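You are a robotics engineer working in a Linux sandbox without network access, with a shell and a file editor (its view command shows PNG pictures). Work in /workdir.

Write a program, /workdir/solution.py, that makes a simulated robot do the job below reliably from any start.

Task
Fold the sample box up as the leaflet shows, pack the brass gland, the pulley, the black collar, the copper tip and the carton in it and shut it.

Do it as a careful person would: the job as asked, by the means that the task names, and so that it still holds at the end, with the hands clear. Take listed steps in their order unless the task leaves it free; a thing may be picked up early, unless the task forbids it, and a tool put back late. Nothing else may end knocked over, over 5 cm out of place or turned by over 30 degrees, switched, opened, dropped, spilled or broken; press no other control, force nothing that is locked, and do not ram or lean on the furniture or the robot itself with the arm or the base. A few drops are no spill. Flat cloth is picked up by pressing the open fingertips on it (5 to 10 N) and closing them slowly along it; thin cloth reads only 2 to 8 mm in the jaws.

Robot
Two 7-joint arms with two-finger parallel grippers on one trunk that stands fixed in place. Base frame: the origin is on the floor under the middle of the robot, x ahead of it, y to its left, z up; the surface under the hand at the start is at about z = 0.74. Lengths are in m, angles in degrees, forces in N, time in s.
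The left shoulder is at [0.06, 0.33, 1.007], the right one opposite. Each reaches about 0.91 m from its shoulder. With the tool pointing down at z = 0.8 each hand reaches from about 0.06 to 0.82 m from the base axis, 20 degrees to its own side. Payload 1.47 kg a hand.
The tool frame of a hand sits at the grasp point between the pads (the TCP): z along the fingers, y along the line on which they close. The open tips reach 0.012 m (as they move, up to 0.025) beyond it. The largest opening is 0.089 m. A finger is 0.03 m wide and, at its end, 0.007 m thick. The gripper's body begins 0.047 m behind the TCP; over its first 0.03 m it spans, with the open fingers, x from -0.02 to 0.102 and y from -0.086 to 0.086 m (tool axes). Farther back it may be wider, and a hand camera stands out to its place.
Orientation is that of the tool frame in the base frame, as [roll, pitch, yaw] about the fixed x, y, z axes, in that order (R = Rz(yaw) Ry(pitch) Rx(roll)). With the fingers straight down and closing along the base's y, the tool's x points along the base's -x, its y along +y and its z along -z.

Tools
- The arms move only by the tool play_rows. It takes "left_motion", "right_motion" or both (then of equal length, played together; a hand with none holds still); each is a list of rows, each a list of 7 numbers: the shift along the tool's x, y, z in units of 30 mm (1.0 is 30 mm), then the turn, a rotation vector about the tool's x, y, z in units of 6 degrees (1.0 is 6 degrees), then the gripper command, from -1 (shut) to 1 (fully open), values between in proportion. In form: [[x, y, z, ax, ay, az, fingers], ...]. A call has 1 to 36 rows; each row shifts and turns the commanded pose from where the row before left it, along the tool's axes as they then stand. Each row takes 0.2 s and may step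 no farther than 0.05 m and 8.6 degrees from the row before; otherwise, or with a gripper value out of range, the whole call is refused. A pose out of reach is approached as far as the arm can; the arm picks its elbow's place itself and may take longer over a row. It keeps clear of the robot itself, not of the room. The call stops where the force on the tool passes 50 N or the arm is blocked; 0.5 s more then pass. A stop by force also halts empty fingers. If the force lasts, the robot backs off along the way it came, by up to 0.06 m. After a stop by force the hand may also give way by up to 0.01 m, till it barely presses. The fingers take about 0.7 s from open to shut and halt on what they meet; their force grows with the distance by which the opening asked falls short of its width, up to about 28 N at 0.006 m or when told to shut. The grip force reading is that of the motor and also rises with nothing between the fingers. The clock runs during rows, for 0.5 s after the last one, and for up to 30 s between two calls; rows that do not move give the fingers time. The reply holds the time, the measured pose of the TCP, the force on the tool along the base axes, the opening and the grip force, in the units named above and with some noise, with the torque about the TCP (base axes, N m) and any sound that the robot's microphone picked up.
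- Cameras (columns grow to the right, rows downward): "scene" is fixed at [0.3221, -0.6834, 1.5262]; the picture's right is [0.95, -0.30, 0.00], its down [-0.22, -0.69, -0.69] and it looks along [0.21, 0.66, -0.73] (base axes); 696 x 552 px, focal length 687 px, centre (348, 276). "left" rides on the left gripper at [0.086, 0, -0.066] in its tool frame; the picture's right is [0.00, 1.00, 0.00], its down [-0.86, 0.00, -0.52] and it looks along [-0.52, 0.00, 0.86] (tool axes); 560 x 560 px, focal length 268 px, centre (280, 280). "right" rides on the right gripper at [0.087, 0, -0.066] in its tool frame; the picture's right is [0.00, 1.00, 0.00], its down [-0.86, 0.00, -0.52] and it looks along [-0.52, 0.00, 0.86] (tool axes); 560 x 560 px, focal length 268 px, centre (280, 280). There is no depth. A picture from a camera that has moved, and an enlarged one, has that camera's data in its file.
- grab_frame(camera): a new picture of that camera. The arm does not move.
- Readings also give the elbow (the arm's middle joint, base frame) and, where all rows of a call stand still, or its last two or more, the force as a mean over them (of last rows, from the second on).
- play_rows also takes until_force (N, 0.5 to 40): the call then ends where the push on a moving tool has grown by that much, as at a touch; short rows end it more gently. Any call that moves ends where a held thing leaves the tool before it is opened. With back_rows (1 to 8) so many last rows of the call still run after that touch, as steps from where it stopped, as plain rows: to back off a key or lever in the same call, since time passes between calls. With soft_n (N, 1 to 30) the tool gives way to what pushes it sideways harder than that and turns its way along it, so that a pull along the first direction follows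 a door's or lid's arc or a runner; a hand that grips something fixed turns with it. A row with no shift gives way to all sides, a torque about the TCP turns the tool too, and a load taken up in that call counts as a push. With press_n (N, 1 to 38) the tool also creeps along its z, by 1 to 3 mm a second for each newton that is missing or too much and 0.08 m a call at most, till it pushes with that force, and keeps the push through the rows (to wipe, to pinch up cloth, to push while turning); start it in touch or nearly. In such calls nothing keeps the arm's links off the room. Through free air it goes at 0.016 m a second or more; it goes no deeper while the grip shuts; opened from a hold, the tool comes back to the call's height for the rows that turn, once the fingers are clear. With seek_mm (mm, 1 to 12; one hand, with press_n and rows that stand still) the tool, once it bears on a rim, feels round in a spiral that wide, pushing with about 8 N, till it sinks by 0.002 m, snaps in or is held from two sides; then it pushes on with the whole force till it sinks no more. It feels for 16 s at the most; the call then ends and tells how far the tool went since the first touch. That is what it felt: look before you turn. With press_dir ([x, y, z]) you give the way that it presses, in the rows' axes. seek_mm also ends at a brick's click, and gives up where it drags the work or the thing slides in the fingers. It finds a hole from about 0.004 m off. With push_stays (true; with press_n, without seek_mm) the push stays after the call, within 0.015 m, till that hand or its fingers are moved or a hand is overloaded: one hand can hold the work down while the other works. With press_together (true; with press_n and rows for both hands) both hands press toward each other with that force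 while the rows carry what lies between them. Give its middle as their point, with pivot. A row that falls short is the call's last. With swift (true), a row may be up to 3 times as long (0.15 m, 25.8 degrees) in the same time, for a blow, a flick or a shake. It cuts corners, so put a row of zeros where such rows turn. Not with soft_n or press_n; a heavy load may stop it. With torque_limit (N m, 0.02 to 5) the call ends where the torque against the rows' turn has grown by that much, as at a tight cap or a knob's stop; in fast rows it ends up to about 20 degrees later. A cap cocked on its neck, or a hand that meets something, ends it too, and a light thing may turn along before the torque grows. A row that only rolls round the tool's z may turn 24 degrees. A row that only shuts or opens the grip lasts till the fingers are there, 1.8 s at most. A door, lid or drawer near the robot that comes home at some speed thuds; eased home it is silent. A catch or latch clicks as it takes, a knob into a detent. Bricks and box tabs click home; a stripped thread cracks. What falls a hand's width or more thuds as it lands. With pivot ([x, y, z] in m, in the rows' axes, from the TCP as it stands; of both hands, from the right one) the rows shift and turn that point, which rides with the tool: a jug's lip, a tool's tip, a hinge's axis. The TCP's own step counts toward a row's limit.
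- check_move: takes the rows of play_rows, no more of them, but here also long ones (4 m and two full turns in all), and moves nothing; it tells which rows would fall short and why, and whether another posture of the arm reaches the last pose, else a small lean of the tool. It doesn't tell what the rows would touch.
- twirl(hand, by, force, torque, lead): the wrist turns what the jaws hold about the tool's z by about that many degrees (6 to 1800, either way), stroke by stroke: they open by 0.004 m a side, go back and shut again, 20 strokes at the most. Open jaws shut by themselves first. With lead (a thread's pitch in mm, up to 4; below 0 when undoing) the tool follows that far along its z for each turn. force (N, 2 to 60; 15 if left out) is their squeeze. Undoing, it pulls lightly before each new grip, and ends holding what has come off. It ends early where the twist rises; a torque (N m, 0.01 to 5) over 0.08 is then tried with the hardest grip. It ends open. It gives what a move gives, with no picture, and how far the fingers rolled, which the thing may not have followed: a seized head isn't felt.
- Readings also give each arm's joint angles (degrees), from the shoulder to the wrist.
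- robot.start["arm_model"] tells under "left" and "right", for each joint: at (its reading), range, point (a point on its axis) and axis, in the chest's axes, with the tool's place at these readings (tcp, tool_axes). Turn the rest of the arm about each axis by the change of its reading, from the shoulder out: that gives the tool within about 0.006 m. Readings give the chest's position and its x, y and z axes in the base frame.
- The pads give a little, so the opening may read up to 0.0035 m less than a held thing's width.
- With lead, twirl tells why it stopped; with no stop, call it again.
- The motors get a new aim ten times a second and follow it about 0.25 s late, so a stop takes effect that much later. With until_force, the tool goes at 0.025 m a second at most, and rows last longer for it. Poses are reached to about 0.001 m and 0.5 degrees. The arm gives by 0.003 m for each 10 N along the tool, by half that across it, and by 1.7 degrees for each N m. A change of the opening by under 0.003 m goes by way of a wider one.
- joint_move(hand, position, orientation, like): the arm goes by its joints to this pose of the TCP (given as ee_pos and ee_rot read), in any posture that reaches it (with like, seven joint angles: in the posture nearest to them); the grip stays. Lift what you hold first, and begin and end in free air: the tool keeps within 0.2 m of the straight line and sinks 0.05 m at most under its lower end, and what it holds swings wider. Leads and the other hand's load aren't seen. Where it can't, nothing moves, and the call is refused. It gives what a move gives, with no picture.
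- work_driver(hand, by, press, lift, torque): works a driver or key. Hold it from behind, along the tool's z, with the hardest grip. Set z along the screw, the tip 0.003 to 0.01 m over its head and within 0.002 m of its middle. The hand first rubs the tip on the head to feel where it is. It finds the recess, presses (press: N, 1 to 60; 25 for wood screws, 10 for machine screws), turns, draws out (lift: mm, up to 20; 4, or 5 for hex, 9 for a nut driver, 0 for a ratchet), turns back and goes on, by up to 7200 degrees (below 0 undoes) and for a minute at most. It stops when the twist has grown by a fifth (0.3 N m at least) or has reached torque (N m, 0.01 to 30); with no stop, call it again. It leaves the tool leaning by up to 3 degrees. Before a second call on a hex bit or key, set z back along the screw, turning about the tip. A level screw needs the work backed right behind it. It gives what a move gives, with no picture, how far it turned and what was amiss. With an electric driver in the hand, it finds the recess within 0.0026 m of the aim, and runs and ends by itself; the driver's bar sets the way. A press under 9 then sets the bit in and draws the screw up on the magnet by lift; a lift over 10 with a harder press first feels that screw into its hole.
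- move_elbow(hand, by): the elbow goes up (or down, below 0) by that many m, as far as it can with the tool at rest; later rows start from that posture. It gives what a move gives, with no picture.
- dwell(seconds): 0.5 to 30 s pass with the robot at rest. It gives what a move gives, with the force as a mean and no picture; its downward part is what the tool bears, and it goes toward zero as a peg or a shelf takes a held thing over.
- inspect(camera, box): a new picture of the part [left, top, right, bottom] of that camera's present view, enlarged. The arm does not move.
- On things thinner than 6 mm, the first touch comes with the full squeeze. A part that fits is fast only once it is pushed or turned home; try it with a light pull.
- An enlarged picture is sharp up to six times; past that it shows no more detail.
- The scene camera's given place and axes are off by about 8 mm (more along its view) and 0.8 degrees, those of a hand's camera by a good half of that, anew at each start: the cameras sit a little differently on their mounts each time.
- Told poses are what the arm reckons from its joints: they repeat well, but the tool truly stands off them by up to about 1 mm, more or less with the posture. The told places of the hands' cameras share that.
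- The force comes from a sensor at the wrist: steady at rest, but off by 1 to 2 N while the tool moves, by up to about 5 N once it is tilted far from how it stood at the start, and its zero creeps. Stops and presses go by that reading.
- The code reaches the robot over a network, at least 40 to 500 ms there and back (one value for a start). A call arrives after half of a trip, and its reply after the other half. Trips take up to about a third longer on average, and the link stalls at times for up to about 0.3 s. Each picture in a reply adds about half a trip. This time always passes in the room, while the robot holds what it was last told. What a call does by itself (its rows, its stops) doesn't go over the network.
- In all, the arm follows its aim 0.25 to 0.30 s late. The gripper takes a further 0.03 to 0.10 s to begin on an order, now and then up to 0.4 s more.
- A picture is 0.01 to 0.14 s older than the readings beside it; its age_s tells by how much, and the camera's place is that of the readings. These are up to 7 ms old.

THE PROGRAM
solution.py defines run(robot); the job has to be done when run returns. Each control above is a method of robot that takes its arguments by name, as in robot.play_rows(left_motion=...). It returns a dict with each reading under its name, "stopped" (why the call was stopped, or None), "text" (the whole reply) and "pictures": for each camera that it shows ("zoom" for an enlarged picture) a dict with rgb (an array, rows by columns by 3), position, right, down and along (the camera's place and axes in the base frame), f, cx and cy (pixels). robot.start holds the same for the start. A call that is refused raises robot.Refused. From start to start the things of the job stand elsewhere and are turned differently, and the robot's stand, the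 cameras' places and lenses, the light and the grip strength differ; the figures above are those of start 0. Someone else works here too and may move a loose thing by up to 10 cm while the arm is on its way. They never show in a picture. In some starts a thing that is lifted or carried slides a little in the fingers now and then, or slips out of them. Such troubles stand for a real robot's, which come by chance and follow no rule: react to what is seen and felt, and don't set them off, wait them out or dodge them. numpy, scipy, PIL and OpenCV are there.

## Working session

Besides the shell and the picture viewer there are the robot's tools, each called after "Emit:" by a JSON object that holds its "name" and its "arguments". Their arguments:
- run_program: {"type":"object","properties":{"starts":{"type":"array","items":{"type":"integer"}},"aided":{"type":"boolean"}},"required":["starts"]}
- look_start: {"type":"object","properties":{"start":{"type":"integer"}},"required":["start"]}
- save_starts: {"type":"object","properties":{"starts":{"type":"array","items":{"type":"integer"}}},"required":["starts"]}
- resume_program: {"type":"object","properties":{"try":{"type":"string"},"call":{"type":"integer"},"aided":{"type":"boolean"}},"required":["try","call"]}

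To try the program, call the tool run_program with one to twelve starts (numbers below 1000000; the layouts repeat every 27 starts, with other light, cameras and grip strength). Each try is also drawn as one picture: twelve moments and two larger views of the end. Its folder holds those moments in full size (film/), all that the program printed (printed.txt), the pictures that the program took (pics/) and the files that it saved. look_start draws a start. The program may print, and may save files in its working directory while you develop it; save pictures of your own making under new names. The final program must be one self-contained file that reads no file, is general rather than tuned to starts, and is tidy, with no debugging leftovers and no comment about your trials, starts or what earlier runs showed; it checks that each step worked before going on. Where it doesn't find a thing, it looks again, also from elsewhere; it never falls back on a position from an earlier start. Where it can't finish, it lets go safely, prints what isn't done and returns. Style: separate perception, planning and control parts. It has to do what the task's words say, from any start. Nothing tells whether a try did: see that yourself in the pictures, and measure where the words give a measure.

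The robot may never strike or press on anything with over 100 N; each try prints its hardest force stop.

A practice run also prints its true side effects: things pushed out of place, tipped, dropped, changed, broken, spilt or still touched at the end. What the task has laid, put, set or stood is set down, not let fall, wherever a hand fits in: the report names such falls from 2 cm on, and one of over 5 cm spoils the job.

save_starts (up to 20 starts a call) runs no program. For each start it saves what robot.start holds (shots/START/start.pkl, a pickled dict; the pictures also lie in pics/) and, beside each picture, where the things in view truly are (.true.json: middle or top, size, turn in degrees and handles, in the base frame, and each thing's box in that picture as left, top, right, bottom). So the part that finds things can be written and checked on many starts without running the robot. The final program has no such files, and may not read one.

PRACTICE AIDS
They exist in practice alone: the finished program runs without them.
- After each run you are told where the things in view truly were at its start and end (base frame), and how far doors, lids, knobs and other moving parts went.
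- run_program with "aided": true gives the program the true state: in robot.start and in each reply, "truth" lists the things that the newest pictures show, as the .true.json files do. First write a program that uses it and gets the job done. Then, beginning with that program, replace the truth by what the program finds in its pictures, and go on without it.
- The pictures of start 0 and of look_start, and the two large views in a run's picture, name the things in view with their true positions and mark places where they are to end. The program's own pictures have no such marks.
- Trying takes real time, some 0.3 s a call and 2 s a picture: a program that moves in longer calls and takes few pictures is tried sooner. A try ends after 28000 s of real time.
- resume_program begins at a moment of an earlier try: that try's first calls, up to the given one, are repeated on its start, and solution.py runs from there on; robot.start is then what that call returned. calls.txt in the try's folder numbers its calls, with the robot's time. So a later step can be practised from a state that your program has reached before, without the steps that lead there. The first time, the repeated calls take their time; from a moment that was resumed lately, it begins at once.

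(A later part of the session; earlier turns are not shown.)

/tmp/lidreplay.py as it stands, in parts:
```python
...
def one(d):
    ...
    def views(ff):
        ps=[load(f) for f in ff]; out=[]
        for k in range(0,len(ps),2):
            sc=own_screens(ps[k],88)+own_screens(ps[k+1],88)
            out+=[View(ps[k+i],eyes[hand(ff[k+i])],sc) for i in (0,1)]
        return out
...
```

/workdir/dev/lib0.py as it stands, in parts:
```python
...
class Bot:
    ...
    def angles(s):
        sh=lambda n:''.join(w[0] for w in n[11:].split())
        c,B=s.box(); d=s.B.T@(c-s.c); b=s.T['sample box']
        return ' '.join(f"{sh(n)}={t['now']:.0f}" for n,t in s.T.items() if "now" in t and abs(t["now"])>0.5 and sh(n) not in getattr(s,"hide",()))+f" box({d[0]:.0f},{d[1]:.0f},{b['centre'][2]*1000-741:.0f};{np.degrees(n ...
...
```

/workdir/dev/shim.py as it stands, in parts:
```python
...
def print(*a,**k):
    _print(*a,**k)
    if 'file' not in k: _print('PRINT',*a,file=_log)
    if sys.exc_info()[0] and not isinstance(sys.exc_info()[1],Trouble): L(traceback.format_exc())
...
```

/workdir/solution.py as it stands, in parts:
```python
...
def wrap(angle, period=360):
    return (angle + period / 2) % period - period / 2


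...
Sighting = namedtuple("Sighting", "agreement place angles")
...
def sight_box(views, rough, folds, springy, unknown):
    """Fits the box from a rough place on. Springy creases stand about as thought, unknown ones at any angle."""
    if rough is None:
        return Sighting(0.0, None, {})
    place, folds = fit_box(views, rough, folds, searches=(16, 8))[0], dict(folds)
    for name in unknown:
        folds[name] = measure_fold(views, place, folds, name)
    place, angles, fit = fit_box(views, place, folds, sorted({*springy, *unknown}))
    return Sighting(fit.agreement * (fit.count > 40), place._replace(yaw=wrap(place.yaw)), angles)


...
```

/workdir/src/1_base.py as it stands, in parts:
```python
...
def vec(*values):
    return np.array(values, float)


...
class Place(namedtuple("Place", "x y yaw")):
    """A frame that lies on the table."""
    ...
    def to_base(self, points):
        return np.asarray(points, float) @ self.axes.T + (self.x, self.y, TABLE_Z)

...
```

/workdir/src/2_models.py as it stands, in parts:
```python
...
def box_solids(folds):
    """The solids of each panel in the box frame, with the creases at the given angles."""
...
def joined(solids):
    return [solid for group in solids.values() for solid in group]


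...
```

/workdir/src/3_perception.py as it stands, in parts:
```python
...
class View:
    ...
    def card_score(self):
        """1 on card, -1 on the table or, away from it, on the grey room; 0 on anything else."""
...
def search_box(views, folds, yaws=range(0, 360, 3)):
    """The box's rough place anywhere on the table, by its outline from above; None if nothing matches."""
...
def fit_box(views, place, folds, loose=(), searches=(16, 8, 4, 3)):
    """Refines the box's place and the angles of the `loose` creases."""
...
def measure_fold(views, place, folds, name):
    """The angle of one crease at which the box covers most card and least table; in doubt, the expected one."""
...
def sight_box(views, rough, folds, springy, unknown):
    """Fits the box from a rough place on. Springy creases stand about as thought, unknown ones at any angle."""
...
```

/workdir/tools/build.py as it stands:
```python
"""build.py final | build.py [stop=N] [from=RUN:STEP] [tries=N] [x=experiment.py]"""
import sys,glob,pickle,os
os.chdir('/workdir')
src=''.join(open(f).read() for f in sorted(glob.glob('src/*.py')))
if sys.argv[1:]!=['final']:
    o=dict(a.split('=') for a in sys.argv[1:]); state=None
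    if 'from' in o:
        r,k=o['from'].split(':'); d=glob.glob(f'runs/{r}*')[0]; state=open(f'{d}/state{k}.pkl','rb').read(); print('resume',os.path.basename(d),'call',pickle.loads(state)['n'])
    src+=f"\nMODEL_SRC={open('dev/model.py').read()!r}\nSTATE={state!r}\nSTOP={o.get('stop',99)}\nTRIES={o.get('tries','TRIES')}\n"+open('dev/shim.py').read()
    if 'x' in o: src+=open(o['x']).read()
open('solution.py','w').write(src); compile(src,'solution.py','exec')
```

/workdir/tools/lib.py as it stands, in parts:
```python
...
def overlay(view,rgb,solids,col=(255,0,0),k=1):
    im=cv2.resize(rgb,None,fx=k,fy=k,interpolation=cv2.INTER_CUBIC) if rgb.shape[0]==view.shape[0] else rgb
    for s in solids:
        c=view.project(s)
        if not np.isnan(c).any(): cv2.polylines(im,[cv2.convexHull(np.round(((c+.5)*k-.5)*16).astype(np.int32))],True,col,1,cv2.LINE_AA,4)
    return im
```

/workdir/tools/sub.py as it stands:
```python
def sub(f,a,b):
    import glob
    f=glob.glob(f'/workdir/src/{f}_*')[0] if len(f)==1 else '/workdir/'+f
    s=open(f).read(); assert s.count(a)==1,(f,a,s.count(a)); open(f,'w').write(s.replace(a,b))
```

```bash
cd /workdir; cat > /tmp/lid2.py <<'EOF'
src=open('/tmp/lidreplay.py').read().split("    out=[]; n=3")[0]
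exec(src+"    return views(fs[-6:-4] if '119' in d else fs[-2:]),folds,(fs[-6:-4] if '119' in d else fs[-2:])\n")
ims=[]
for d,true in (('runs/122_start119',Place(359.5,20,0)),('runs/122_start111',Place(403.5,78.5,0))):
    e,folds,fs=one(d)
    print(d,'search',vec(*search_box(e,folds,np.arange(-6,7,3))))
    for dx in (-4,0,4):
        r=Place(true.x+dx,true.y,0)
        p,_,f=fit_box(e,r,folds,searches=(16,8)); s=sight_box(e,r,folds,{'back wall','lid'},('lid',))
        print(' first',vec(*p),round(f.agreement,2),'lid',measure_fold(e,p,folds,'lid'),'final',vec(*s.place),round(s.agreement,2),{k:round(x) for k,x in s.angles.items()})
    for v,f in zip(e,fs):
        sc=np.clip(128+100*v.card_score(),0,255).astype(np.uint8)
        ims.append(cv2.resize(overlay(v,np.dstack([sc]*3),[true.to_base(s) for s in joined(box_solids(folds))]),(300,300)))
Image.fromarray(np.hstack(ims)).save('/tmp/m.png')
EOF
python3 /tmp/lid2.py; grep -n "def card_score" -A14 src/3_perception.py
```

```text
runs/122_start119 search [365.  20.   0.]
 first [360.5  19.8   0.1] 0.73 lid 92 final [360.   19.1   0.1] 0.55 {'back wall': 87, 'lid': 34}
 first [360.5  19.8   0.1] 0.72 lid 92 final [360.   19.    0.1] 0.53 {'back wall': 87, 'lid': 30}
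 first [360.5  19.8   0.1] 0.72 lid 92 final [360.   19.1   0.1] 0.53 {'back wall': 87, 'lid': 34}
runs/122_start111 search [405.  80.   0.]
 first [399.4  83.9  -0.9] 0.42 lid 108 final [399.8  84.3  -0.6] 0.63 {'back wall': 88, 'lid': 114}
 first [399.5  83.8  -0.9] 0.42 lid 108 final [399.8  84.3  -0.6] 0.64 {'back wall': 88, 'lid': 114}
 first [410.1  79.3   7.3] 0.17 lid 92 final [409.9  79.9   7.6] 0.18 {'back wall': 89, 'lid': 91}
102:    def card_score(self):
103-        """1 on card, -1 on the table or, away from it, on the grey room; 0 on anything else."""
104-        def against(ground):
105-            axis = (self.eye.card - ground)[:2]
106-            offset = self.tint[..., :2] - (self.eye.card + ground)[:2] / 2
107-            along = offset @ axis * 2 / (axis @ axis)
108-            across = np.abs(offset @ vec(-axis[1], axis[0])) / np.linalg.norm(axis)
109-            return np.clip(along, -1, 1) * ((across < 0.15) & (np.abs(along) < 2.2))
110-        return np.where(grown(self.is_table(), 12), against(self.eye.table), against(self.eye.grey)) * self.clear
111-
112-    def thing_score(self, ground):
113-        """-1 on what has the ground's tint, 1 on anything else."""
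114-        dark = ground[2] - self.tint[..., 2]
115-        return np.clip(np.maximum((self.distance(ground) - 0.18) / 0.1, (dark - 0.85) / 0.25), -1, 1) * self.clear
116-
```

View /tmp/m.png

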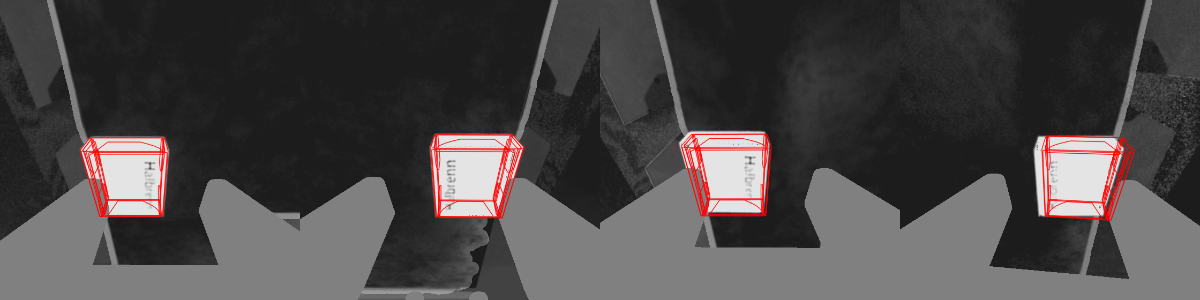

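```bash
cd /workdir; grep -n "^def fit_outline" -A42 src/3_perception.py
```

```text
174:def fit_outline(views, scores, model, start, spread, searches):
175-    """Adjusts a model's values until its silhouette lies on the edges in the views.
176-
177-    model(values) gives the solids and, for each view, its camera's mount."""
178-    start = values = np.array(start, float)
179-    for search in searches:
180-        solids, mounts = model(values)
181-        for view, mount in zip(views, mounts):
182-            view.eye.mount = mount
183-        edges, shares = zip(*[outline_edges(view, solids, score, search) for view, score in zip(views, scores)])
184-
185-        def misses(trial):
186-            solids, mounts = model(trial)
187-            return np.concatenate([((view.project(edge_points(solids, e), mount) - e[:, 5:7]) * e[:, 3:5]).sum(1)
188-                                   for view, e, mount in zip(views, edges, mounts)] + [(trial - start) / spread])
189-        values = least_squares(misses, values, loss="cauchy", f_scale=max(0.7, search / 4), max_nfev=12).x
190-    errors = np.abs(misses(values)[:-len(start)])
191-    counts = [len(e) for e in edges]
192-    if not len(errors):
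193-        return Fit(values, 0, 0.0, np.inf)
194-    return Fit(values, len(errors), np.mean(errors < 1.5) * np.average(shares, weights=counts), errors.mean())
195-
196-
197-def best_match(grid, image, template_of, yaws, allowed=True):
198-    """The allowed place at which a turned template, centred on its middle cell, correlates best with the image."""
199-    best = (-np.inf, None)
200-    for yaw in yaws:
201-        response = allowed * cv2.filter2D(image.astype(np.float32), -1, template_of(yaw).astype(np.float32),
202-                                          borderType=cv2.BORDER_REPLICATE)
203-        cell = np.unravel_index(np.argmax(response), response.shape)
204-        if response[cell] > best[0]:
205-            best = response[cell], Place(grid.x[cell], grid.y[cell], yaw)
206-    return best
207-
208-
209-def fused(views, images, grid, height):
210-    """The mean of the views' images on a level plane."""
211-    seen = sum(view.on_plane(view.clear, grid, height) for view in views)
212-    return sum(view.on_plane(image, grid, height) for view, image in zip(views, images)) / np.maximum(seen, 1)
213-
214-
215-def search_box(views, folds, yaws=range(0, 360, 3)):
216-    """The box's rough place anywhere on the table, by its outline from above; None if nothing matches."""
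```

```bash
cd /workdir; cat > /tmp/e.py <<'EOF'
exec(open('/workdir/tools/sub.py').read())
sub('3', '''    """Fits the box from a rough place on. Springy creases stand about as thought, unknown ones at any angle."""
''', '''    """Fits the box from a rough place on. Springy creases stand about as thought, unknown ones at any angle.
    A crease that hardly shows in the outline can run off when it is refined: then the better fit counts."""
''')
sub('3', '''    place, angles, fit = fit_box(views, place, folds, sorted({*springy, *unknown}))
    return Sighting(fit.agreement * (fit.count > 40), place._replace(yaw=wrap(place.yaw)), angles)
''', '''    loose = sorted({*springy, *unknown})
    fits = [fit_box(views, place, folds, loose)]
    if any(abs(angle - folds[name]) > 20 for name, angle in fits[0][1].items()):
        fits.append(fit_box(views, place, folds))
    place, angles, fit = max(fits, key=lambda result: result[2].agreement)
    return Sighting(fit.agreement * (fit.count > 40), place._replace(yaw=wrap(place.yaw)),
                    {name: angles.get(name, folds[name]) for name in loose})
''')
EOF
python3 /tmp/e.py; python3 /tmp/lid2.py | head -4; python3 tools/build.py final; awk 'length>120' solution.py | wc -l; diff solution.py keep/solution_v8.py; cp solution.py keep/solution_v9.py; rm -rf keep/src_v9; cp -r src keep/src_v9
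```

```text
runs/122_start119 search [365.  20.   0.]
 first [360.5  19.8   0.1] 0.73 lid 92 final [360.4  18.9   0.1] 0.78 {'back wall': 88, 'lid': 92}
 first [360.5  19.8   0.1] 0.72 lid 92 final [360.4  18.9   0.1] 0.78 {'back wall': 88, 'lid': 92}
 first [360.5  19.8   0.1] 0.72 lid 92 final [360.4  18.9   0.1] 0.78 {'back wall': 88, 'lid': 92}
0
437,438c437
<     """Fits the box from a rough place on. Springy creases stand about as thought, unknown ones at any angle.
<     A crease that hardly shows in the outline can run off when it is refined: then the better fit counts."""
---
>     """Fits the box from a rough place on. Springy creases stand about as thought, unknown ones at any angle."""
444,450c443,444
<     loose = sorted({*springy, *unknown})
<     fits = [fit_box(views, place, folds, loose)]
<     if any(abs(angle - folds[name]) > 20 for name, angle in fits[0][1].items()):
<         fits.append(fit_box(views, place, folds))
<     place, angles, fit = max(fits, key=lambda result: result[2].agreement)
<     return Sighting(fit.agreement * (fit.count > 40), place._replace(yaw=wrap(place.yaw)),
<                     {name: angles.get(name, folds[name]) for name in loose})
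---
>     place, angles, fit = fit_box(views, place, folds, sorted({*springy, *unknown}))
>     return Sighting(fit.agreement * (fit.count > 40), place._replace(yaw=wrap(place.yaw)), angles)
```

Emit:
{"name": "run_program", "arguments": {"starts": [130,131,133,152,134,132,146,141,149,150,139,142]}}

```text
start 130: the program ran to its end; ended at 1184 s after 541 calls; force stops 0; side effects: none; picture: runs/123_start130/film.png
truly, at the start (base frame, m): sample box middle [0.528, -0.121, 0.741], turned -102.0 degrees; brass gland middle [0.421, 0.077, 0.753], turned -97.0 degrees; sample box inside top [0.529, -0.121, 0.743], turned -102.0 degrees; pulley middle [0.647, 0.125, 0.75], turned -114.0 degrees; black collar middle [0.482, 0.089, 0.749], turned 19.0 degrees; copper tip middle [0.329, -0.311, 0.755], turned 137.0 degrees; carton middle [0.548, -0.294, 0.751], turned -49.0 degrees; sample box right back ear middle [0.594, -0.246, 0.741], turned to 0.0 degrees (shut 90.0, open 0.0); sample box right side middle [0.505, -0.228, 0.741], turned to 0.0 degrees (shut 90.0, open 0.0); sample box right lid wing middle [0.684, -0.255, 0.741], turned to 0.0 degrees (shut 90.0, open 0.0); sample box left front ear middle [0.458, 0.005, 0.741], turned to -0.0 degrees (shut 90.0, open 0.0); sample box back wall middle [0.618, -0.14, 0.741], turned to -0.0 degrees (shut 90.0, open 0.0); sample box right front ear middle [0.413, -0.208, 0.741], turned to -0.0 degrees (shut 90.0, open 0.0); sample box lid middle [0.702, -0.158, 0.741], turned to -0.0 degrees (shut 90.0, open 0.0); sample box left side middle [0.551, -0.014, 0.741], turned to 0.0 degrees (shut 90.0, open 0.0); leaflet middle [0.778, -0.51, 0.873], turned -87.0 degrees
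truly, at the end (base frame, m): sample box right side middle [0.37, -0.086, 0.764], turned to 90.0 degrees (shut 90.0, open 0.0); sample box left side middle [0.369, 0.086, 0.764], turned to 90.1 degrees (shut 90.0, open 0.0); sample box left lid wing middle [0.374, 0.082, 0.766], turned to 90.1 degrees (shut 90.0, open 0.0); sample box wall top middle [0.304, 0.0, 0.787], turned to 83.2 degrees (shut 90.0, open 0.0); sample box lid middle [0.377, 0.0, 0.783], turned to 95.6 degrees (shut 90.0, open 0.0); sample box inner wall middle [0.307, 0.0, 0.765], turned to 95.9 degrees (shut 90.0, open 0.0); sample box front wall middle [0.3, 0.0, 0.764], turned to 89.4 degrees (shut 90.0, open 0.0); sample box back wall middle [0.44, 0.0, 0.764], turned to 87.4 degrees (shut 90.0, open 0.0)
truly, parts that move: sample box right back ear turns from 90 (shut) to 0 (open) degrees: 0 at the start, -23.1 to 172 on the way, 89.4 at the end; sample box right side turns from 90 (shut) to 0 (open) degrees: 0 at the start, 0 to 145.3 on the way, 90 at the end; sample box right lid wing turns from 90 (shut) to 0 (open) degrees: 0 at the start, 0 to 172 on the way, 90.1 at the end; sample box left front ear turns from 90 (shut) to 0 (open) degrees: -0 at the start, -23.3 to 172 on the way, 89.6 at the end; sample box back wall turns from 90 (shut) to 0 (open) degrees: -0 at the start, -0.3 to 90.7 on the way, 87.4 at the end; sample box right front ear turns from 90 (shut) to 0 (open) degrees: -0 at the start, -23.1 to 172 on the way, 89.6 at the end; sample box lid turns from 90 (shut) to 0 (open) degrees: -0 at the start, -0.3 to 95.6 on the way, 95.6 at the end; sample box left side turns from 90 (shut) to 0 (open) degrees: 0 at the start, -0.1 to 145.3 on the way, 90.1 at the end
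pack the copper tip: the right hand does not reach a pose
The box is packed and shut.

start 131: the program ran to its end; ended at 913 s after 486 calls; force stops 1, the hardest at 50 N; side effects: none; picture: runs/123_start131/film.png
truly, at the start (base frame, m): sample box middle [0.427, 0.049, 0.741], turned -85.0 degrees; brass gland middle [0.462, 0.22, 0.753], turned 151.0 degrees; sample box inside top [0.429, 0.049, 0.743], turned -85.0 degrees; pulley middle [0.614, 0.412, 0.75], turned 28.0 degrees; black collar middle [0.469, 0.287, 0.749], turned 161.0 degrees; copper tip middle [0.501, -0.152, 0.755], turned -5.0 degrees; carton middle [0.424, -0.178, 0.751], turned -61.0 degrees; sample box right side middle [0.437, -0.06, 0.741], turned to 0.0 degrees (shut 90.0, open 0.0); sample box right back ear middle [0.527, -0.052, 0.741], turned to 0.0 degrees (shut 90.0, open 0.0); sample box right front ear middle [0.343, -0.068, 0.741], turned to -0.0 degrees (shut 90.0, open 0.0); sample box right lid wing middle [0.616, -0.034, 0.741], turned to 0.0 degrees (shut 90.0, open 0.0); sample box back wall middle [0.519, 0.057, 0.741], turned to -0.0 degrees (shut 90.0, open 0.0); sample box front wall middle [0.336, 0.041, 0.741], turned to -0.0 degrees (shut 90.0, open 0.0); sample box left side middle [0.418, 0.158, 0.741], turned to 0.0 degrees (shut 90.0, open 0.0); sample box wall top middle [0.31, 0.039, 0.741], turned to -0.0 degrees (shut 90.0, open 0.0); sample box left front ear middle [0.324, 0.15, 0.741], turned to -0.0 degrees (shut 90.0, open 0.0)
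truly, at the end (base frame, m): sample box left side middle [0.368, 0.255, 0.764], turned to 89.6 degrees (shut 90.0, open 0.0); sample box left lid wing middle [0.373, 0.251, 0.767], turned to 88.5 degrees (shut 90.0, open 0.0); sample box wall top middle [0.303, 0.168, 0.787], turned to 82.1 degrees (shut 90.0, open 0.0); sample box lid middle [0.377, 0.169, 0.784], turned to 95.0 degrees (shut 90.0, open 0.0); sample box inner wall middle [0.307, 0.168, 0.765], turned to 96.9 degrees (shut 90.0, open 0.0); sample box front wall middle [0.3, 0.168, 0.764], turned to 89.4 degrees (shut 90.0, open 0.0); sample box back wall middle [0.44, 0.17, 0.764], turned to 87.3 degrees (shut 90.0, open 0.0); sample box right side middle [0.371, 0.082, 0.764], turned to 89.8 degrees (shut 90.0, open 0.0); leaflet middle [0.737, -0.298, 0.873], turned -82.0 degrees
truly, parts that move: sample box right side turns from 90 (shut) to 0 (open) degrees: 0 at the start, 0 to 145.3 on the way, 89.8 at the end; sample box right back ear turns from 90 (shut) to 0 (open) degrees: 0 at the start, -23.3 to 172 on the way, 89.4 at the end; sample box right front ear turns from 90 (shut) to 0 (open) degrees: -0 at the start, -23.3 to 172 on the way, 89.6 at the end; sample box right lid wing turns from 90 (shut) to 0 (open) degrees: 0 at the start, 0 to 172 on the way, 89 at the end; sample box back wall turns from 90 (shut) to 0 (open) degrees: -0 at the start, -0.2 to 90.6 on the way, 87.3 at the end; sample box front wall turns from 90 (shut) to 0 (open) degrees: -0 at the start, -0.2 to 90.7 on the way, 89.4 at the end; sample box left side turns from 90 (shut) to 0 (open) degrees: 0 at the start, 0 to 144.5 on the way, 89.6 at the end; sample box wall top turns from 90 (shut) to 0 (open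) degrees: -0 at the start, -0 to 84.8 on the way, 82.1 at the end
pack the carton: the carton is not in the fingers
The box is packed and shut.

start 133: the program ran to its end; ended at 917 s after 468 calls; force stops 0; side effects: none; picture: runs/123_start133/film.png
truly, at the start (base frame, m): sample box middle [0.507, 0.029, 0.741], turned -74.0 degrees; brass gland middle [0.596, 0.378, 0.753], turned 12.0 degrees; sample box inside top [0.509, 0.029, 0.743], turned -74.0 degrees; pulley middle [0.466, 0.364, 0.75], turned -18.0 degrees; black collar middle [0.51, 0.197, 0.749], turned 59.0 degrees; copper tip middle [0.607, -0.204, 0.755], turned 66.0 degrees; carton middle [0.43, -0.337, 0.751], turned -23.0 degrees; sample box right front ear middle [0.447, -0.102, 0.741], turned to -0.0 degrees (shut 90.0, open 0.0); sample box left side middle [0.477, 0.134, 0.741], turned to 0.0 degrees (shut 90.0, open 0.0); sample box right side middle [0.538, -0.076, 0.741], turned to 0.0 degrees (shut 90.0, open 0.0); sample box left back ear middle [0.565, 0.159, 0.741], turned to 0.0 degrees (shut 90.0, open 0.0); sample box left front ear middle [0.386, 0.107, 0.741], turned to -0.0 degrees (shut 90.0, open 0.0); sample box wall top middle [0.394, -0.004, 0.741], turned to -0.0 degrees (shut 90.0, open 0.0); sample box front wall middle [0.419, 0.003, 0.741], turned to -0.0 degrees (shut 90.0, open 0.0); sample box inner wall middle [0.37, -0.011, 0.741], turned to 0.0 degrees (shut 90.0, open 0.0); sample box left lid wing middle [0.654, 0.174, 0.741], turned to 0.0 degrees (shut 90.0, open 0.0)
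truly, at the end (base frame, m): sample box left side middle [0.359, 0.115, 0.764], turned to 89.6 degrees (shut 90.0, open 0.0); sample box left lid wing middle [0.364, 0.11, 0.767], turned to 89.2 degrees (shut 90.0, open 0.0); sample box right side middle [0.36, -0.058, 0.764], turned to 89.8 degrees (shut 90.0, open 0.0); sample box lid middle [0.367, 0.028, 0.784], turned to 95.1 degrees (shut 90.0, open 0.0); sample box wall top middle [0.293, 0.028, 0.787], turned to 84.1 degrees (shut 90.0, open 0.0); sample box inner wall middle [0.297, 0.028, 0.765], turned to 94.9 degrees (shut 90.0, open 0.0); sample box front wall middle [0.29, 0.028, 0.764], turned to 89.4 degrees (shut 90.0, open 0.0); sample box back wall middle [0.43, 0.028, 0.764], turned to 87.3 degrees (shut 90.0, open 0.0)
truly, parts that move: sample box right front ear turns from 90 (shut) to 0 (open) degrees: -0 at the start, -23.9 to 172 on the way, 89.6 at the end; sample box left side turns from 90 (shut) to 0 (open) degrees: 0 at the start, -0.1 to 145.5 on the way, 89.6 at the end; sample box right side turns from 90 (shut) to 0 (open) degrees: 0 at the start, 0 to 145.6 on the way, 89.8 at the end; sample box left back ear turns from 90 (shut) to 0 (open) degrees: 0 at the start, -23.7 to 172 on the way, 89.4 at the end; sample box left front ear turns from 90 (shut) to 0 (open) degrees: -0 at the start, -23.7 to 172 on the way, 89.6 at the end; sample box wall top turns from 90 (shut) to 0 (open) degrees: -0 at the start, -0 to 87.1 on the way, 84.1 at the end; sample box front wall turns from 90 (shut) to 0 (open) degrees: -0 at the start, -0.2 to 90.7 on the way, 89.4 at the end; sample box inner wall turns from 90 (shut) to 0 (open) degrees: 0 at the start, 0 to 124.2 on the way, 94.9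 at the end
The box is packed and shut.

start 152: the program ran to its end; ended at 1107 s after 534 calls; force stops 0; side effects: none; picture: runs/123_start152/film.png
truly, at the start (base frame, m): sample box middle [0.554, 0.112, 0.741], turned 85.0 degrees; brass gland middle [0.532, 0.376, 0.753], turned -179.0 degrees; sample box inside top [0.552, 0.113, 0.743], turned 85.0 degrees; pulley middle [0.519, 0.296, 0.75], turned 164.0 degrees; black collar middle [0.793, 0.331, 0.749], turned -133.0 degrees; copper tip middle [0.528, -0.158, 0.755], turned 169.0 degrees; carton middle [0.646, -0.045, 0.751], turned -166.0 degrees; sample box left back ear middle [0.454, 0.012, 0.741], turned to 0.0 degrees (shut 90.0, open 0.0); sample box left side middle [0.544, 0.004, 0.741], turned to -0.0 degrees (shut 90.0, open 0.0); sample box left lid wing middle [0.365, 0.03, 0.741], turned to 0.0 degrees (shut 90.0, open 0.0); sample box back wall middle [0.463, 0.121, 0.741], turned to -0.0 degrees (shut 90.0, open 0.0); sample box left front ear middle [0.638, -0.005, 0.741], turned to -0.0 degrees (shut 90.0, open 0.0); sample box lid middle [0.377, 0.128, 0.741], turned to -0.0 degrees (shut 90.0, open 0.0); sample box front wall middle [0.646, 0.104, 0.741], turned to -0.0 degrees (shut 90.0, open 0.0); sample box lid flap middle [0.295, 0.136, 0.741], turned to -0.0 degrees (shut 90.0, open 0.0); sample box wall top middle [0.671, 0.102, 0.741], turned to 0.0 degrees (shut 90.0, open 0.0)
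truly, at the end (base frame, m): sample box middle [0.451, 0.059, 0.741], turned -90.0 degrees; sample box inside top [0.453, 0.059, 0.743], turned -90.0 degrees; sample box left side middle [0.451, 0.145, 0.764], turned to 89.6 degrees (shut 90.0, open 0.0); sample box left lid wing middle [0.456, 0.141, 0.767], turned to 89.9 degrees (shut 90.0, open 0.0); sample box wall top middle [0.385, 0.058, 0.787], turned to 82.0 degrees (shut 90.0, open 0.0); sample box front wall middle [0.382, 0.058, 0.764], turned to 89.4 degrees (shut 90.0, open 0.0); sample box inner wall middle [0.389, 0.058, 0.765], turned to 97.0 degrees (shut 90.0, open 0.0); sample box lid flap middle [0.394, 0.058, 0.763], turned to 84.6 degrees (shut 90.0, open 0.0); sample box lid middle [0.458, 0.059, 0.784], turned to 95.0 degrees (shut 90.0, open 0.0); sample box back wall middle [0.521, 0.059, 0.764], turned to 87.3 degrees (shut 90.0, open 0.0); sample box right side middle [0.452, -0.028, 0.764], turned to 89.6 degrees (shut 90.0, open 0.0)
truly, parts that move: sample box left back ear turns from 90 (shut) to 0 (open) degrees: 0 at the start, -24.1 to 172 on the way, 89.4 at the end; sample box left side turns from 90 (shut) to 0 (open) degrees: -0 at the start, -0.1 to 145.7 on the way, 89.6 at the end; sample box left lid wing turns from 90 (shut) to 0 (open) degrees: 0 at the start, 0 to 172 on the way, 89.9 at the end; sample box back wall turns from 90 (shut) to 0 (open) degrees: -0 at the start, -0.4 to 90.7 on the way, 87.3 at the end; sample box left front ear turns from 90 (shut) to 0 (open) degrees: -0 at the start, -24.1 to 172 on the way, 89.6 at the end; sample box lid turns from 90 (shut) to 0 (open) degrees: -0 at the start, -0.3 to 95 on the way, 95 at the end; sample box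 front wall turns from 90 (shut) to 0 (open) degrees: -0 at the start, -0.2 to 90.7 on the way, 89.4 at the end; sample box lid flap turns from 90 (shut) to 0 (open) degrees: -0 at the start, -0 to 106.5 on the way, 84.6 at the end
The box is packed and shut.

start 134: the program ran to its end; ended at 1048 s after 529 calls; force stops 0; side effects: none; picture: runs/123_start134/film.png
truly, at the start (base frame, m): sample box middle [0.543, -0.082, 0.741], turned -69.0 degrees; brass gland middle [0.575, 0.136, 0.753], turned -2.0 degrees; sample box inside top [0.544, -0.081, 0.743], turned -69.0 degrees; pulley middle [0.639, 0.248, 0.75], turned -28.0 degrees; black collar middle [0.672, 0.139, 0.749], turned 113.0 degrees; copper tip middle [0.51, -0.294, 0.755], turned -1.0 degrees; carton middle [0.702, -0.254, 0.751], turned -69.0 degrees; sample box inner wall middle [0.409, -0.133, 0.741], turned to -0.0 degrees (shut 90.0, open 0.0); sample box wall top middle [0.433, -0.124, 0.741], turned to -0.0 degrees (shut 90.0, open 0.0); sample box right front ear middle [0.494, -0.217, 0.741], turned to -0.0 degrees (shut 90.0, open 0.0); sample box front wall middle [0.457, -0.115, 0.741], turned to -0.0 degrees (shut 90.0, open 0.0); sample box left side middle [0.503, 0.02, 0.741], turned to 0.0 degrees (shut 90.0, open 0.0); sample box left front ear middle [0.416, -0.014, 0.741], turned to -0.0 degrees (shut 90.0, open 0.0); sample box left back ear middle [0.589, 0.053, 0.741], turned to 0.0 degrees (shut 90.0, open 0.0); sample box right side middle [0.582, -0.184, 0.741], turned to 0.0 degrees (shut 90.0, open 0.0); sample box left lid wing middle [0.676, 0.076, 0.741], turned to 0.0 degrees (shut 90.0, open 0.0)
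truly, at the end (base frame, m): sample box inside top [0.479, 0.081, 0.743], turned -90.0 degrees; sample box left side middle [0.477, 0.167, 0.764], turned to 89.7 degrees (shut 90.0, open 0.0); sample box left lid wing middle [0.482, 0.163, 0.766], turned to 88.9 degrees (shut 90.0, open 0.0); sample box wall top middle [0.411, 0.081, 0.787], turned to 82.5 degrees (shut 90.0, open 0.0); sample box front wall middle [0.408, 0.081, 0.764], turned to 89.4 degrees (shut 90.0, open 0.0); sample box inner wall middle [0.415, 0.081, 0.765], turned to 96.5 degrees (shut 90.0, open 0.0); sample box lid flap middle [0.419, 0.081, 0.762], turned to 84.0 degrees (shut 90.0, open 0.0); sample box lid middle [0.484, 0.081, 0.783], turned to 95.6 degrees (shut 90.0, open 0.0); sample box back wall middle [0.547, 0.08, 0.764], turned to 87.4 degrees (shut 90.0, open 0.0)
truly, parts that move: sample box inner wall turns from 90 (shut) to 0 (open) degrees: -0 at the start, -0 to 127.4 on the way, 96.5 at the end; sample box wall top turns from 90 (shut) to 0 (open) degrees: -0 at the start, -0 to 86.7 on the way, 82.5 at the end; sample box right front ear turns from 90 (shut) to 0 (open) degrees: -0 at the start, -22.3 to 172 on the way, 89.6 at the end; sample box front wall turns from 90 (shut) to 0 (open) degrees: -0 at the start, -0.2 to 90.7 on the way, 89.4 at the end; sample box left side turns from 90 (shut) to 0 (open) degrees: 0 at the start, 0 to 145.6 on the way, 89.7 at the end; sample box left front ear turns from 90 (shut) to 0 (open) degrees: -0 at the start, -23.5 to 172 on the way, 89.6 at the end; sample box left back ear turns from 90 (shut) to 0 (open) degrees: 0 at the start, -23.5 to 172 on the way, 89.4 at the end; sample box right side turns from 90 (shut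) to 0 (open) degrees: 0 at the start, 0 to 145 on the way, 89.8 at the end
make room to fold: the pulley left the fingers
The box is packed and shut.

start 132: the program ran to its end; ended at 904 s after 457 calls; force stops 0; side effects: none; picture: runs/123_start132/film.png
truly, at the start (base frame, m): sample box middle [0.479, 0.084, 0.741], turned -94.0 degrees; brass gland middle [0.559, 0.3, 0.753], turned -44.0 degrees; sample box inside top [0.48, 0.084, 0.743], turned -94.0 degrees; pulley middle [0.472, 0.294, 0.75], turned -71.0 degrees; black collar middle [0.707, 0.25, 0.749], turned -16.0 degrees; copper tip middle [0.561, -0.126, 0.755], turned -62.0 degrees; carton middle [0.431, -0.266, 0.751], turned 39.0 degrees; sample box right side middle [0.472, -0.025, 0.741], turned to 0.0 degrees (shut 90.0, open 0.0); sample box right front ear middle [0.378, -0.019, 0.741], turned to -0.0 degrees (shut 90.0, open 0.0); sample box right back ear middle [0.563, -0.03, 0.741], turned to 0.0 degrees (shut 90.0, open 0.0); sample box left front ear middle [0.392, 0.199, 0.741], turned to -0.0 degrees (shut 90.0, open 0.0); sample box left side middle [0.486, 0.193, 0.741], turned to 0.0 degrees (shut 90.0, open 0.0); sample box front wall middle [0.387, 0.09, 0.741], turned to -0.0 degrees (shut 90.0, open 0.0); sample box wall top middle [0.361, 0.092, 0.741], turned to -0.0 degrees (shut 90.0, open 0.0); sample box inner wall middle [0.336, 0.093, 0.741], turned to -0.0 degrees (shut 90.0, open 0.0); sample box right lid wing middle [0.653, -0.026, 0.741], turned to 0.0 degrees (shut 90.0, open 0.0)
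truly, at the end (base frame, m): sample box left side middle [0.402, 0.167, 0.764], turned to 89.9 degrees (shut 90.0, open 0.0); sample box left lid wing middle [0.407, 0.163, 0.766], turned to 89.1 degrees (shut 90.0, open 0.0); sample box wall top middle [0.336, 0.08, 0.787], turned to 82.1 degrees (shut 90.0, open 0.0); sample box lid middle [0.41, 0.08, 0.783], turned to 95.6 degrees (shut 90.0, open 0.0); sample box inner wall middle [0.34, 0.08, 0.765], turned to 96.9 degrees (shut 90.0, open 0.0); sample box front wall middle [0.333, 0.08, 0.764], turned to 89.4 degrees (shut 90.0, open 0.0); sample box lid flap middle [0.345, 0.08, 0.762], turned to 84.0 degrees (shut 90.0, open 0.0); sample box back wall middle [0.473, 0.081, 0.764], turned to 87.4 degrees (shut 90.0, open 0.0); sample box right side middle [0.403, -0.006, 0.764], turned to 89.7 degrees (shut 90.0, open 0.0)
truly, parts that move: sample box right side turns from 90 (shut) to 0 (open) degrees: 0 at the start, 0 to 145.3 on the way, 89.7 at the end; sample box right front ear turns from 90 (shut) to 0 (open) degrees: -0 at the start, -23.2 to 172 on the way, 89.6 at the end; sample box right back ear turns from 90 (shut) to 0 (open) degrees: 0 at the start, -23.2 to 172 on the way, 89.4 at the end; sample box left front ear turns from 90 (shut) to 0 (open) degrees: -0 at the start, -23.8 to 172 on the way, 89.6 at the end; sample box left side turns from 90 (shut) to 0 (open) degrees: 0 at the start, 0 to 145.6 on the way, 89.9 at the end; sample box front wall turns from 90 (shut) to 0 (open) degrees: -0 at the start, -0.2 to 90.7 on the way, 89.4 at the end; sample box wall top turns from 90 (shut) to 0 (open) degrees: -0 at the start, -0 to 86.7 on the way, 82.1 at the end; sample box inner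 wall turns from 90 (shut) to 0 (open) degrees: -0 at the start, -0 to 127.2 on the way, 96.9 at the end
The box is packed and shut.

start 146: the program ran to its end; ended at 809 s after 452 calls; force stops 0; side effects: none; picture: runs/123_start146/film.png
truly, at the start (base frame, m): sample box middle [0.503, 0.021, 0.741], turned -101.0 degrees; brass gland middle [0.526, 0.219, 0.753], turned -54.0 degrees; sample box inside top [0.505, 0.02, 0.743], turned -101.0 degrees; pulley middle [0.592, 0.44, 0.75], turned -177.0 degrees; black collar middle [0.609, 0.278, 0.749], turned 46.0 degrees; copper tip middle [0.416, -0.266, 0.755], turned 46.0 degrees; carton middle [0.558, -0.275, 0.751], turned 36.0 degrees; sample box right side middle [0.483, -0.087, 0.741], turned to 0.0 degrees (shut 90.0, open 0.0); sample box right front ear middle [0.39, -0.069, 0.741], turned to -0.0 degrees (shut 90.0, open 0.0); sample box right back ear middle [0.572, -0.103, 0.741], turned to 0.0 degrees (shut 90.0, open 0.0); sample box front wall middle [0.413, 0.038, 0.741], turned to -0.0 degrees (shut 90.0, open 0.0); sample box wall top middle [0.387, 0.043, 0.741], turned to -0.0 degrees (shut 90.0, open 0.0); sample box inner wall middle [0.362, 0.047, 0.741], turned to 0.0 degrees (shut 90.0, open 0.0); sample box back wall middle [0.593, 0.004, 0.741], turned to -0.0 degrees (shut 90.0, open 0.0); sample box right lid wing middle [0.662, -0.11, 0.741], turned to 0.0 degrees (shut 90.0, open 0.0); sample box left front ear middle [0.43, 0.145, 0.741], turned to -0.0 degrees (shut 90.0, open 0.0)
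truly, at the end (base frame, m): sample box left side middle [0.361, 0.108, 0.764], turned to 89.8 degrees (shut 90.0, open 0.0); sample box left lid wing middle [0.366, 0.104, 0.766], turned to 88.5 degrees (shut 90.0, open 0.0); sample box right side middle [0.359, -0.065, 0.764], turned to 89.7 degrees (shut 90.0, open 0.0); sample box wall top middle [0.294, 0.022, 0.787], turned to 82.9 degrees (shut 90.0, open 0.0); sample box lid middle [0.367, 0.021, 0.783], turned to 95.6 degrees (shut 90.0, open 0.0); sample box inner wall middle [0.298, 0.022, 0.765], turned to 96.2 degrees (shut 90.0, open 0.0); sample box lid flap middle [0.302, 0.022, 0.762], turned to 83.9 degrees (shut 90.0, open 0.0); sample box front wall middle [0.291, 0.022, 0.764], turned to 89.4 degrees (shut 90.0, open 0.0); sample box back wall middle [0.43, 0.021, 0.764], turned to 87.4 degrees (shut 90.0, open 0.0)
truly, parts that move: sample box right side turns from 90 (shut) to 0 (open) degrees: 0 at the start, -0.1 to 145.4 on the way, 89.7 at the end; sample box right front ear turns from 90 (shut) to 0 (open) degrees: -0 at the start, -23.7 to 172 on the way, 89.6 at the end; sample box right back ear turns from 90 (shut) to 0 (open) degrees: 0 at the start, -23.7 to 172 on the way, 89.4 at the end; sample box front wall turns from 90 (shut) to 0 (open) degrees: -0 at the start, -0.2 to 90.7 on the way, 89.4 at the end; sample box wall top turns from 90 (shut) to 0 (open) degrees: -0 at the start, -0 to 86.3 on the way, 82.9 at the end; sample box inner wall turns from 90 (shut) to 0 (open) degrees: 0 at the start, 0 to 137.3 on the way, 96.2 at the end; sample box back wall turns from 90 (shut) to 0 (open) degrees: -0 at the start, -0.5 to 90.6 on the way, 87.4 at the end; sample box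 right lid wing turns from 90 (shut) to 0 (open) degrees: 0 at the start, 0 to 172 on the way, 88.6 at the end
The box is packed and shut.

start 141: the program ran to its end; ended at 928 s after 469 calls; force stops 0; side effects: none; picture: runs/123_start141/film.png
truly, at the start (base frame, m): sample box middle [0.576, 0.095, 0.741], turned -116.0 degrees; brass gland middle [0.592, 0.48, 0.753], turned 116.0 degrees; sample box inside top [0.577, 0.094, 0.743], turned -116.0 degrees; pulley middle [0.667, 0.413, 0.75], turned 156.0 degrees; black collar middle [0.51, 0.449, 0.749], turned 164.0 degrees; copper tip middle [0.617, -0.111, 0.755], turned 107.0 degrees; carton middle [0.53, -0.196, 0.751], turned -13.0 degrees; sample box right side middle [0.528, -0.004, 0.741], turned to 0.0 degrees (shut 90.0, open 0.0); sample box right front ear middle [0.443, 0.037, 0.741], turned to -0.0 degrees (shut 90.0, open 0.0); sample box right back ear middle [0.611, -0.043, 0.741], turned to 0.0 degrees (shut 90.0, open 0.0); sample box front wall middle [0.493, 0.135, 0.741], turned to -0.0 degrees (shut 90.0, open 0.0); sample box wall top middle [0.47, 0.146, 0.741], turned to -0.0 degrees (shut 90.0, open 0.0); sample box inner wall middle [0.447, 0.157, 0.741], turned to 0.0 degrees (shut 90.0, open 0.0); sample box left front ear middle [0.538, 0.234, 0.741], turned to -0.0 degrees (shut 90.0, open 0.0); sample box back wall middle [0.658, 0.055, 0.741], turned to -0.0 degrees (shut 90.0, open 0.0); sample box right lid wing middle [0.696, -0.073, 0.741], turned to 0.0 degrees (shut 90.0, open 0.0)
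truly, at the end (base frame, m): sample box middle [0.439, 0.09, 0.741], turned -90.0 degrees; sample box inside top [0.441, 0.09, 0.743], turned -90.0 degrees; sample box left side middle [0.439, 0.176, 0.764], turned to 89.7 degrees (shut 90.0, open 0.0); sample box left lid wing middle [0.444, 0.172, 0.766], turned to 88.7 degrees (shut 90.0, open 0.0); sample box wall top middle [0.373, 0.09, 0.787], turned to 81.2 degrees (shut 90.0, open 0.0); sample box front wall middle [0.37, 0.09, 0.764], turned to 89.4 degrees (shut 90.0, open 0.0); sample box inner wall middle [0.377, 0.09, 0.765], turned to 97.8 degrees (shut 90.0, open 0.0); sample box lid flap middle [0.382, 0.09, 0.762], turned to 84.0 degrees (shut 90.0, open 0.0); sample box lid middle [0.446, 0.09, 0.783], turned to 95.6 degrees (shut 90.0, open 0.0); sample box back wall middle [0.509, 0.09, 0.764], turned to 87.4 degrees (shut 90.0, open 0.0); sample box right side middle [0.439, 0.003, 0.764], turned to 89.8 degrees (shut 90.0, open 0.0)
truly, parts that move: sample box right side turns from 90 (shut) to 0 (open) degrees: 0 at the start, 0 to 145.3 on the way, 89.8 at the end; sample box right front ear turns from 90 (shut) to 0 (open) degrees: -0 at the start, -23.3 to 172 on the way, 89.6 at the end; sample box right back ear turns from 90 (shut) to 0 (open) degrees: 0 at the start, -23.3 to 172 on the way, 89.4 at the end; sample box front wall turns from 90 (shut) to 0 (open) degrees: -0 at the start, -0.1 to 90.7 on the way, 89.4 at the end; sample box wall top turns from 90 (shut) to 0 (open) degrees: -0 at the start, -0 to 86.1 on the way, 81.2 at the end; sample box inner wall turns from 90 (shut) to 0 (open) degrees: 0 at the start, 0 to 128.4 on the way, 97.8 at the end; sample box left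 front ear turns from 90 (shut) to 0 (open) degrees: -0 at the start, -22.7 to 172 on the way, 89.6 at the end; sample box back wall turns from 90 (shut) to 0 (open) degrees: -0 at the start, -0.3 to 90.6 on the way, 87.4 at the end
The box is packed and shut.

start 149: the program ran to its end; ended at 946 s after 505 calls; force stops 0; side effects: none; picture: runs/123_start149/film.png
truly, at the start (base frame, m): sample box middle [0.552, -0.09, 0.741], turned -93.0 degrees; brass gland middle [0.752, 0.133, 0.753], turned -163.0 degrees; sample box inside top [0.554, -0.09, 0.743], turned -93.0 degrees; pulley middle [0.466, 0.223, 0.75], turned 106.0 degrees; black collar middle [0.573, 0.113, 0.749], turned -172.0 degrees; copper tip middle [0.573, -0.375, 0.755], turned 29.0 degrees; carton middle [0.681, -0.414, 0.751], turned 13.0 degrees; sample box right front ear middle [0.453, -0.194, 0.741], turned to -0.0 degrees (shut 90.0, open 0.0); sample box right side middle [0.547, -0.199, 0.741], turned to 0.0 degrees (shut 90.0, open 0.0); sample box right back ear middle [0.638, -0.203, 0.741], turned to 0.0 degrees (shut 90.0, open 0.0); sample box front wall middle [0.46, -0.085, 0.741], turned to -0.0 degrees (shut 90.0, open 0.0); sample box wall top middle [0.435, -0.084, 0.741], turned to -0.0 degrees (shut 90.0, open 0.0); sample box inner wall middle [0.409, -0.083, 0.741], turned to 0.0 degrees (shut 90.0, open 0.0); sample box left front ear middle [0.463, 0.024, 0.741], turned to -0.0 degrees (shut 90.0, open 0.0); sample box back wall middle [0.644, -0.094, 0.741], turned to -0.0 degrees (shut 90.0, open 0.0); sample box left side middle [0.557, 0.019, 0.741], turned to 0.0 degrees (shut 90.0, open 0.0)
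truly, at the end (base frame, m): sample box middle [0.435, 0.032, 0.741], turned -90.0 degrees; sample box inside top [0.437, 0.032, 0.743], turned -90.0 degrees; sample box left side middle [0.435, 0.118, 0.764], turned to 89.7 degrees (shut 90.0, open 0.0); sample box left lid wing middle [0.44, 0.114, 0.766], turned to 88.7 degrees (shut 90.0, open 0.0); sample box right side middle [0.435, -0.055, 0.764], turned to 89.7 degrees (shut 90.0, open 0.0); sample box wall top middle [0.369, 0.031, 0.787], turned to 82.0 degrees (shut 90.0, open 0.0); sample box front wall middle [0.366, 0.031, 0.764], turned to 89.4 degrees (shut 90.0, open 0.0); sample box inner wall middle [0.373, 0.031, 0.765], turned to 97.0 degrees (shut 90.0, open 0.0); sample box lid flap middle [0.377, 0.031, 0.762], turned to 84.2 degrees (shut 90.0, open 0.0); sample box lid middle [0.442, 0.032, 0.783], turned to 95.4 degrees (shut 90.0, open 0.0); sample box back wall middle [0.505, 0.032, 0.764], turned to 87.4 degrees (shut 90.0, open 0.0)
truly, parts that move: sample box right front ear turns from 90 (shut) to 0 (open) degrees: -0 at the start, -23.3 to 172 on the way, 89.6 at the end; sample box right side turns from 90 (shut) to 0 (open) degrees: 0 at the start, 0 to 145.3 on the way, 89.7 at the end; sample box right back ear turns from 90 (shut) to 0 (open) degrees: 0 at the start, -23.2 to 172 on the way, 89.4 at the end; sample box front wall turns from 90 (shut) to 0 (open) degrees: -0 at the start, -0.2 to 90.6 on the way, 89.4 at the end; sample box wall top turns from 90 (shut) to 0 (open) degrees: -0 at the start, -0 to 86.1 on the way, 82 at the end; sample box inner wall turns from 90 (shut) to 0 (open) degrees: 0 at the start, 0 to 125.4 on the way, 97 at the end; sample box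 left front ear turns from 90 (shut) to 0 (open) degrees: -0 at the start, -22.3 to 172 on the way, 89.6 at the end; sample box back wall turns from 90 (shut) to 0 (open) degrees: -0 at the start, -0.3 to 90.6 on the way, 87.4 at the end
make room to fold: the brass gland is not in the fingers
The box is packed and shut.

start 150: the program ran to its end; ended at 922 s after 481 calls; force stops 0; side effects: none; picture: runs/123_start150/film.png
truly, at the start (base frame, m): sample box middle [0.569, -0.081, 0.741], turned -68.0 degrees; brass gland middle [0.564, 0.169, 0.753], turned 125.0 degrees; sample box inside top [0.571, -0.08, 0.743], turned -68.0 degrees; pulley middle [0.579, 0.268, 0.75], turned -42.0 degrees; black collar middle [0.738, 0.187, 0.749], turned -22.0 degrees; copper tip middle [0.72, -0.325, 0.755], turned 10.0 degrees; carton middle [0.613, -0.264, 0.751], turned -141.0 degrees; sample box right front ear middle [0.522, -0.217, 0.741], turned to -0.0 degrees (shut 90.0, open 0.0); sample box wall top middle [0.46, -0.125, 0.741], turned to -0.0 degrees (shut 90.0, open 0.0); sample box front wall middle [0.484, -0.115, 0.741], turned to -0.0 degrees (shut 90.0, open 0.0); sample box inner wall middle [0.436, -0.134, 0.741], turned to 0.0 degrees (shut 90.0, open 0.0); sample box right side middle [0.61, -0.182, 0.741], turned to 0.0 degrees (shut 90.0, open 0.0); sample box right back ear middle [0.694, -0.148, 0.741], turned to 0.0 degrees (shut 90.0, open 0.0); sample box left front ear middle [0.441, -0.015, 0.741], turned to -0.0 degrees (shut 90.0, open 0.0); sample box back wall middle [0.654, -0.047, 0.741], turned to -0.0 degrees (shut 90.0, open 0.0); sample box left side middle [0.529, 0.02, 0.741], turned to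 0.0 degrees (shut 90.0, open 0.0)
truly, at the end (base frame, m): sample box inside top [0.442, 0.04, 0.743], turned -90.0 degrees; sample box left side middle [0.441, 0.127, 0.764], turned to 89.6 degrees (shut 90.0, open 0.0); sample box left lid wing middle [0.446, 0.122, 0.767], turned to 89.0 degrees (shut 90.0, open 0.0); sample box wall top middle [0.375, 0.04, 0.787], turned to 81.8 degrees (shut 90.0, open 0.0); sample box front wall middle [0.371, 0.04, 0.764], turned to 89.4 degrees (shut 90.0, open 0.0); sample box inner wall middle [0.378, 0.04, 0.765], turned to 97.3 degrees (shut 90.0, open 0.0); sample box lid flap middle [0.383, 0.04, 0.763], turned to 84.6 degrees (shut 90.0, open 0.0); sample box lid middle [0.448, 0.04, 0.784], turned to 95.0 degrees (shut 90.0, open 0.0); sample box right side middle [0.44, -0.047, 0.764], turned to 89.6 degrees (shut 90.0, open 0.0); sample box right lid wing middle [0.445, -0.042, 0.767], turned to 88.8 degrees (shut 90.0, open 0.0); sample box back wall middle [0.511, 0.04, 0.764], turned to 87.3 degrees (shut 90.0, open 0.0)
truly, parts that move: sample box right front ear turns from 90 (shut) to 0 (open) degrees: -0 at the start, -23.1 to 172 on the way, 89.6 at the end; sample box wall top turns from 90 (shut) to 0 (open) degrees: -0 at the start, -0 to 86.1 on the way, 81.8 at the end; sample box front wall turns from 90 (shut) to 0 (open) degrees: -0 at the start, -0.2 to 90.7 on the way, 89.4 at the end; sample box inner wall turns from 90 (shut) to 0 (open) degrees: 0 at the start, 0 to 124.3 on the way, 97.3 at the end; sample box right side turns from 90 (shut) to 0 (open) degrees: 0 at the start, 0 to 145.3 on the way, 89.6 at the end; sample box right back ear turns from 90 (shut) to 0 (open) degrees: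 0 at the start, -23 to 172 on the way, 89.4 at the end; sample box left front ear turns from 90 (shut) to 0 (open) degrees: -0 at the start, -24.4 to 172 on the way, 89.6 at the end; sample box back wall turns from 90 (shut) to 0 (open) degrees: -0 at the start, -0 to 90.6 on the way, 87.3 at the end
The box is packed and shut.

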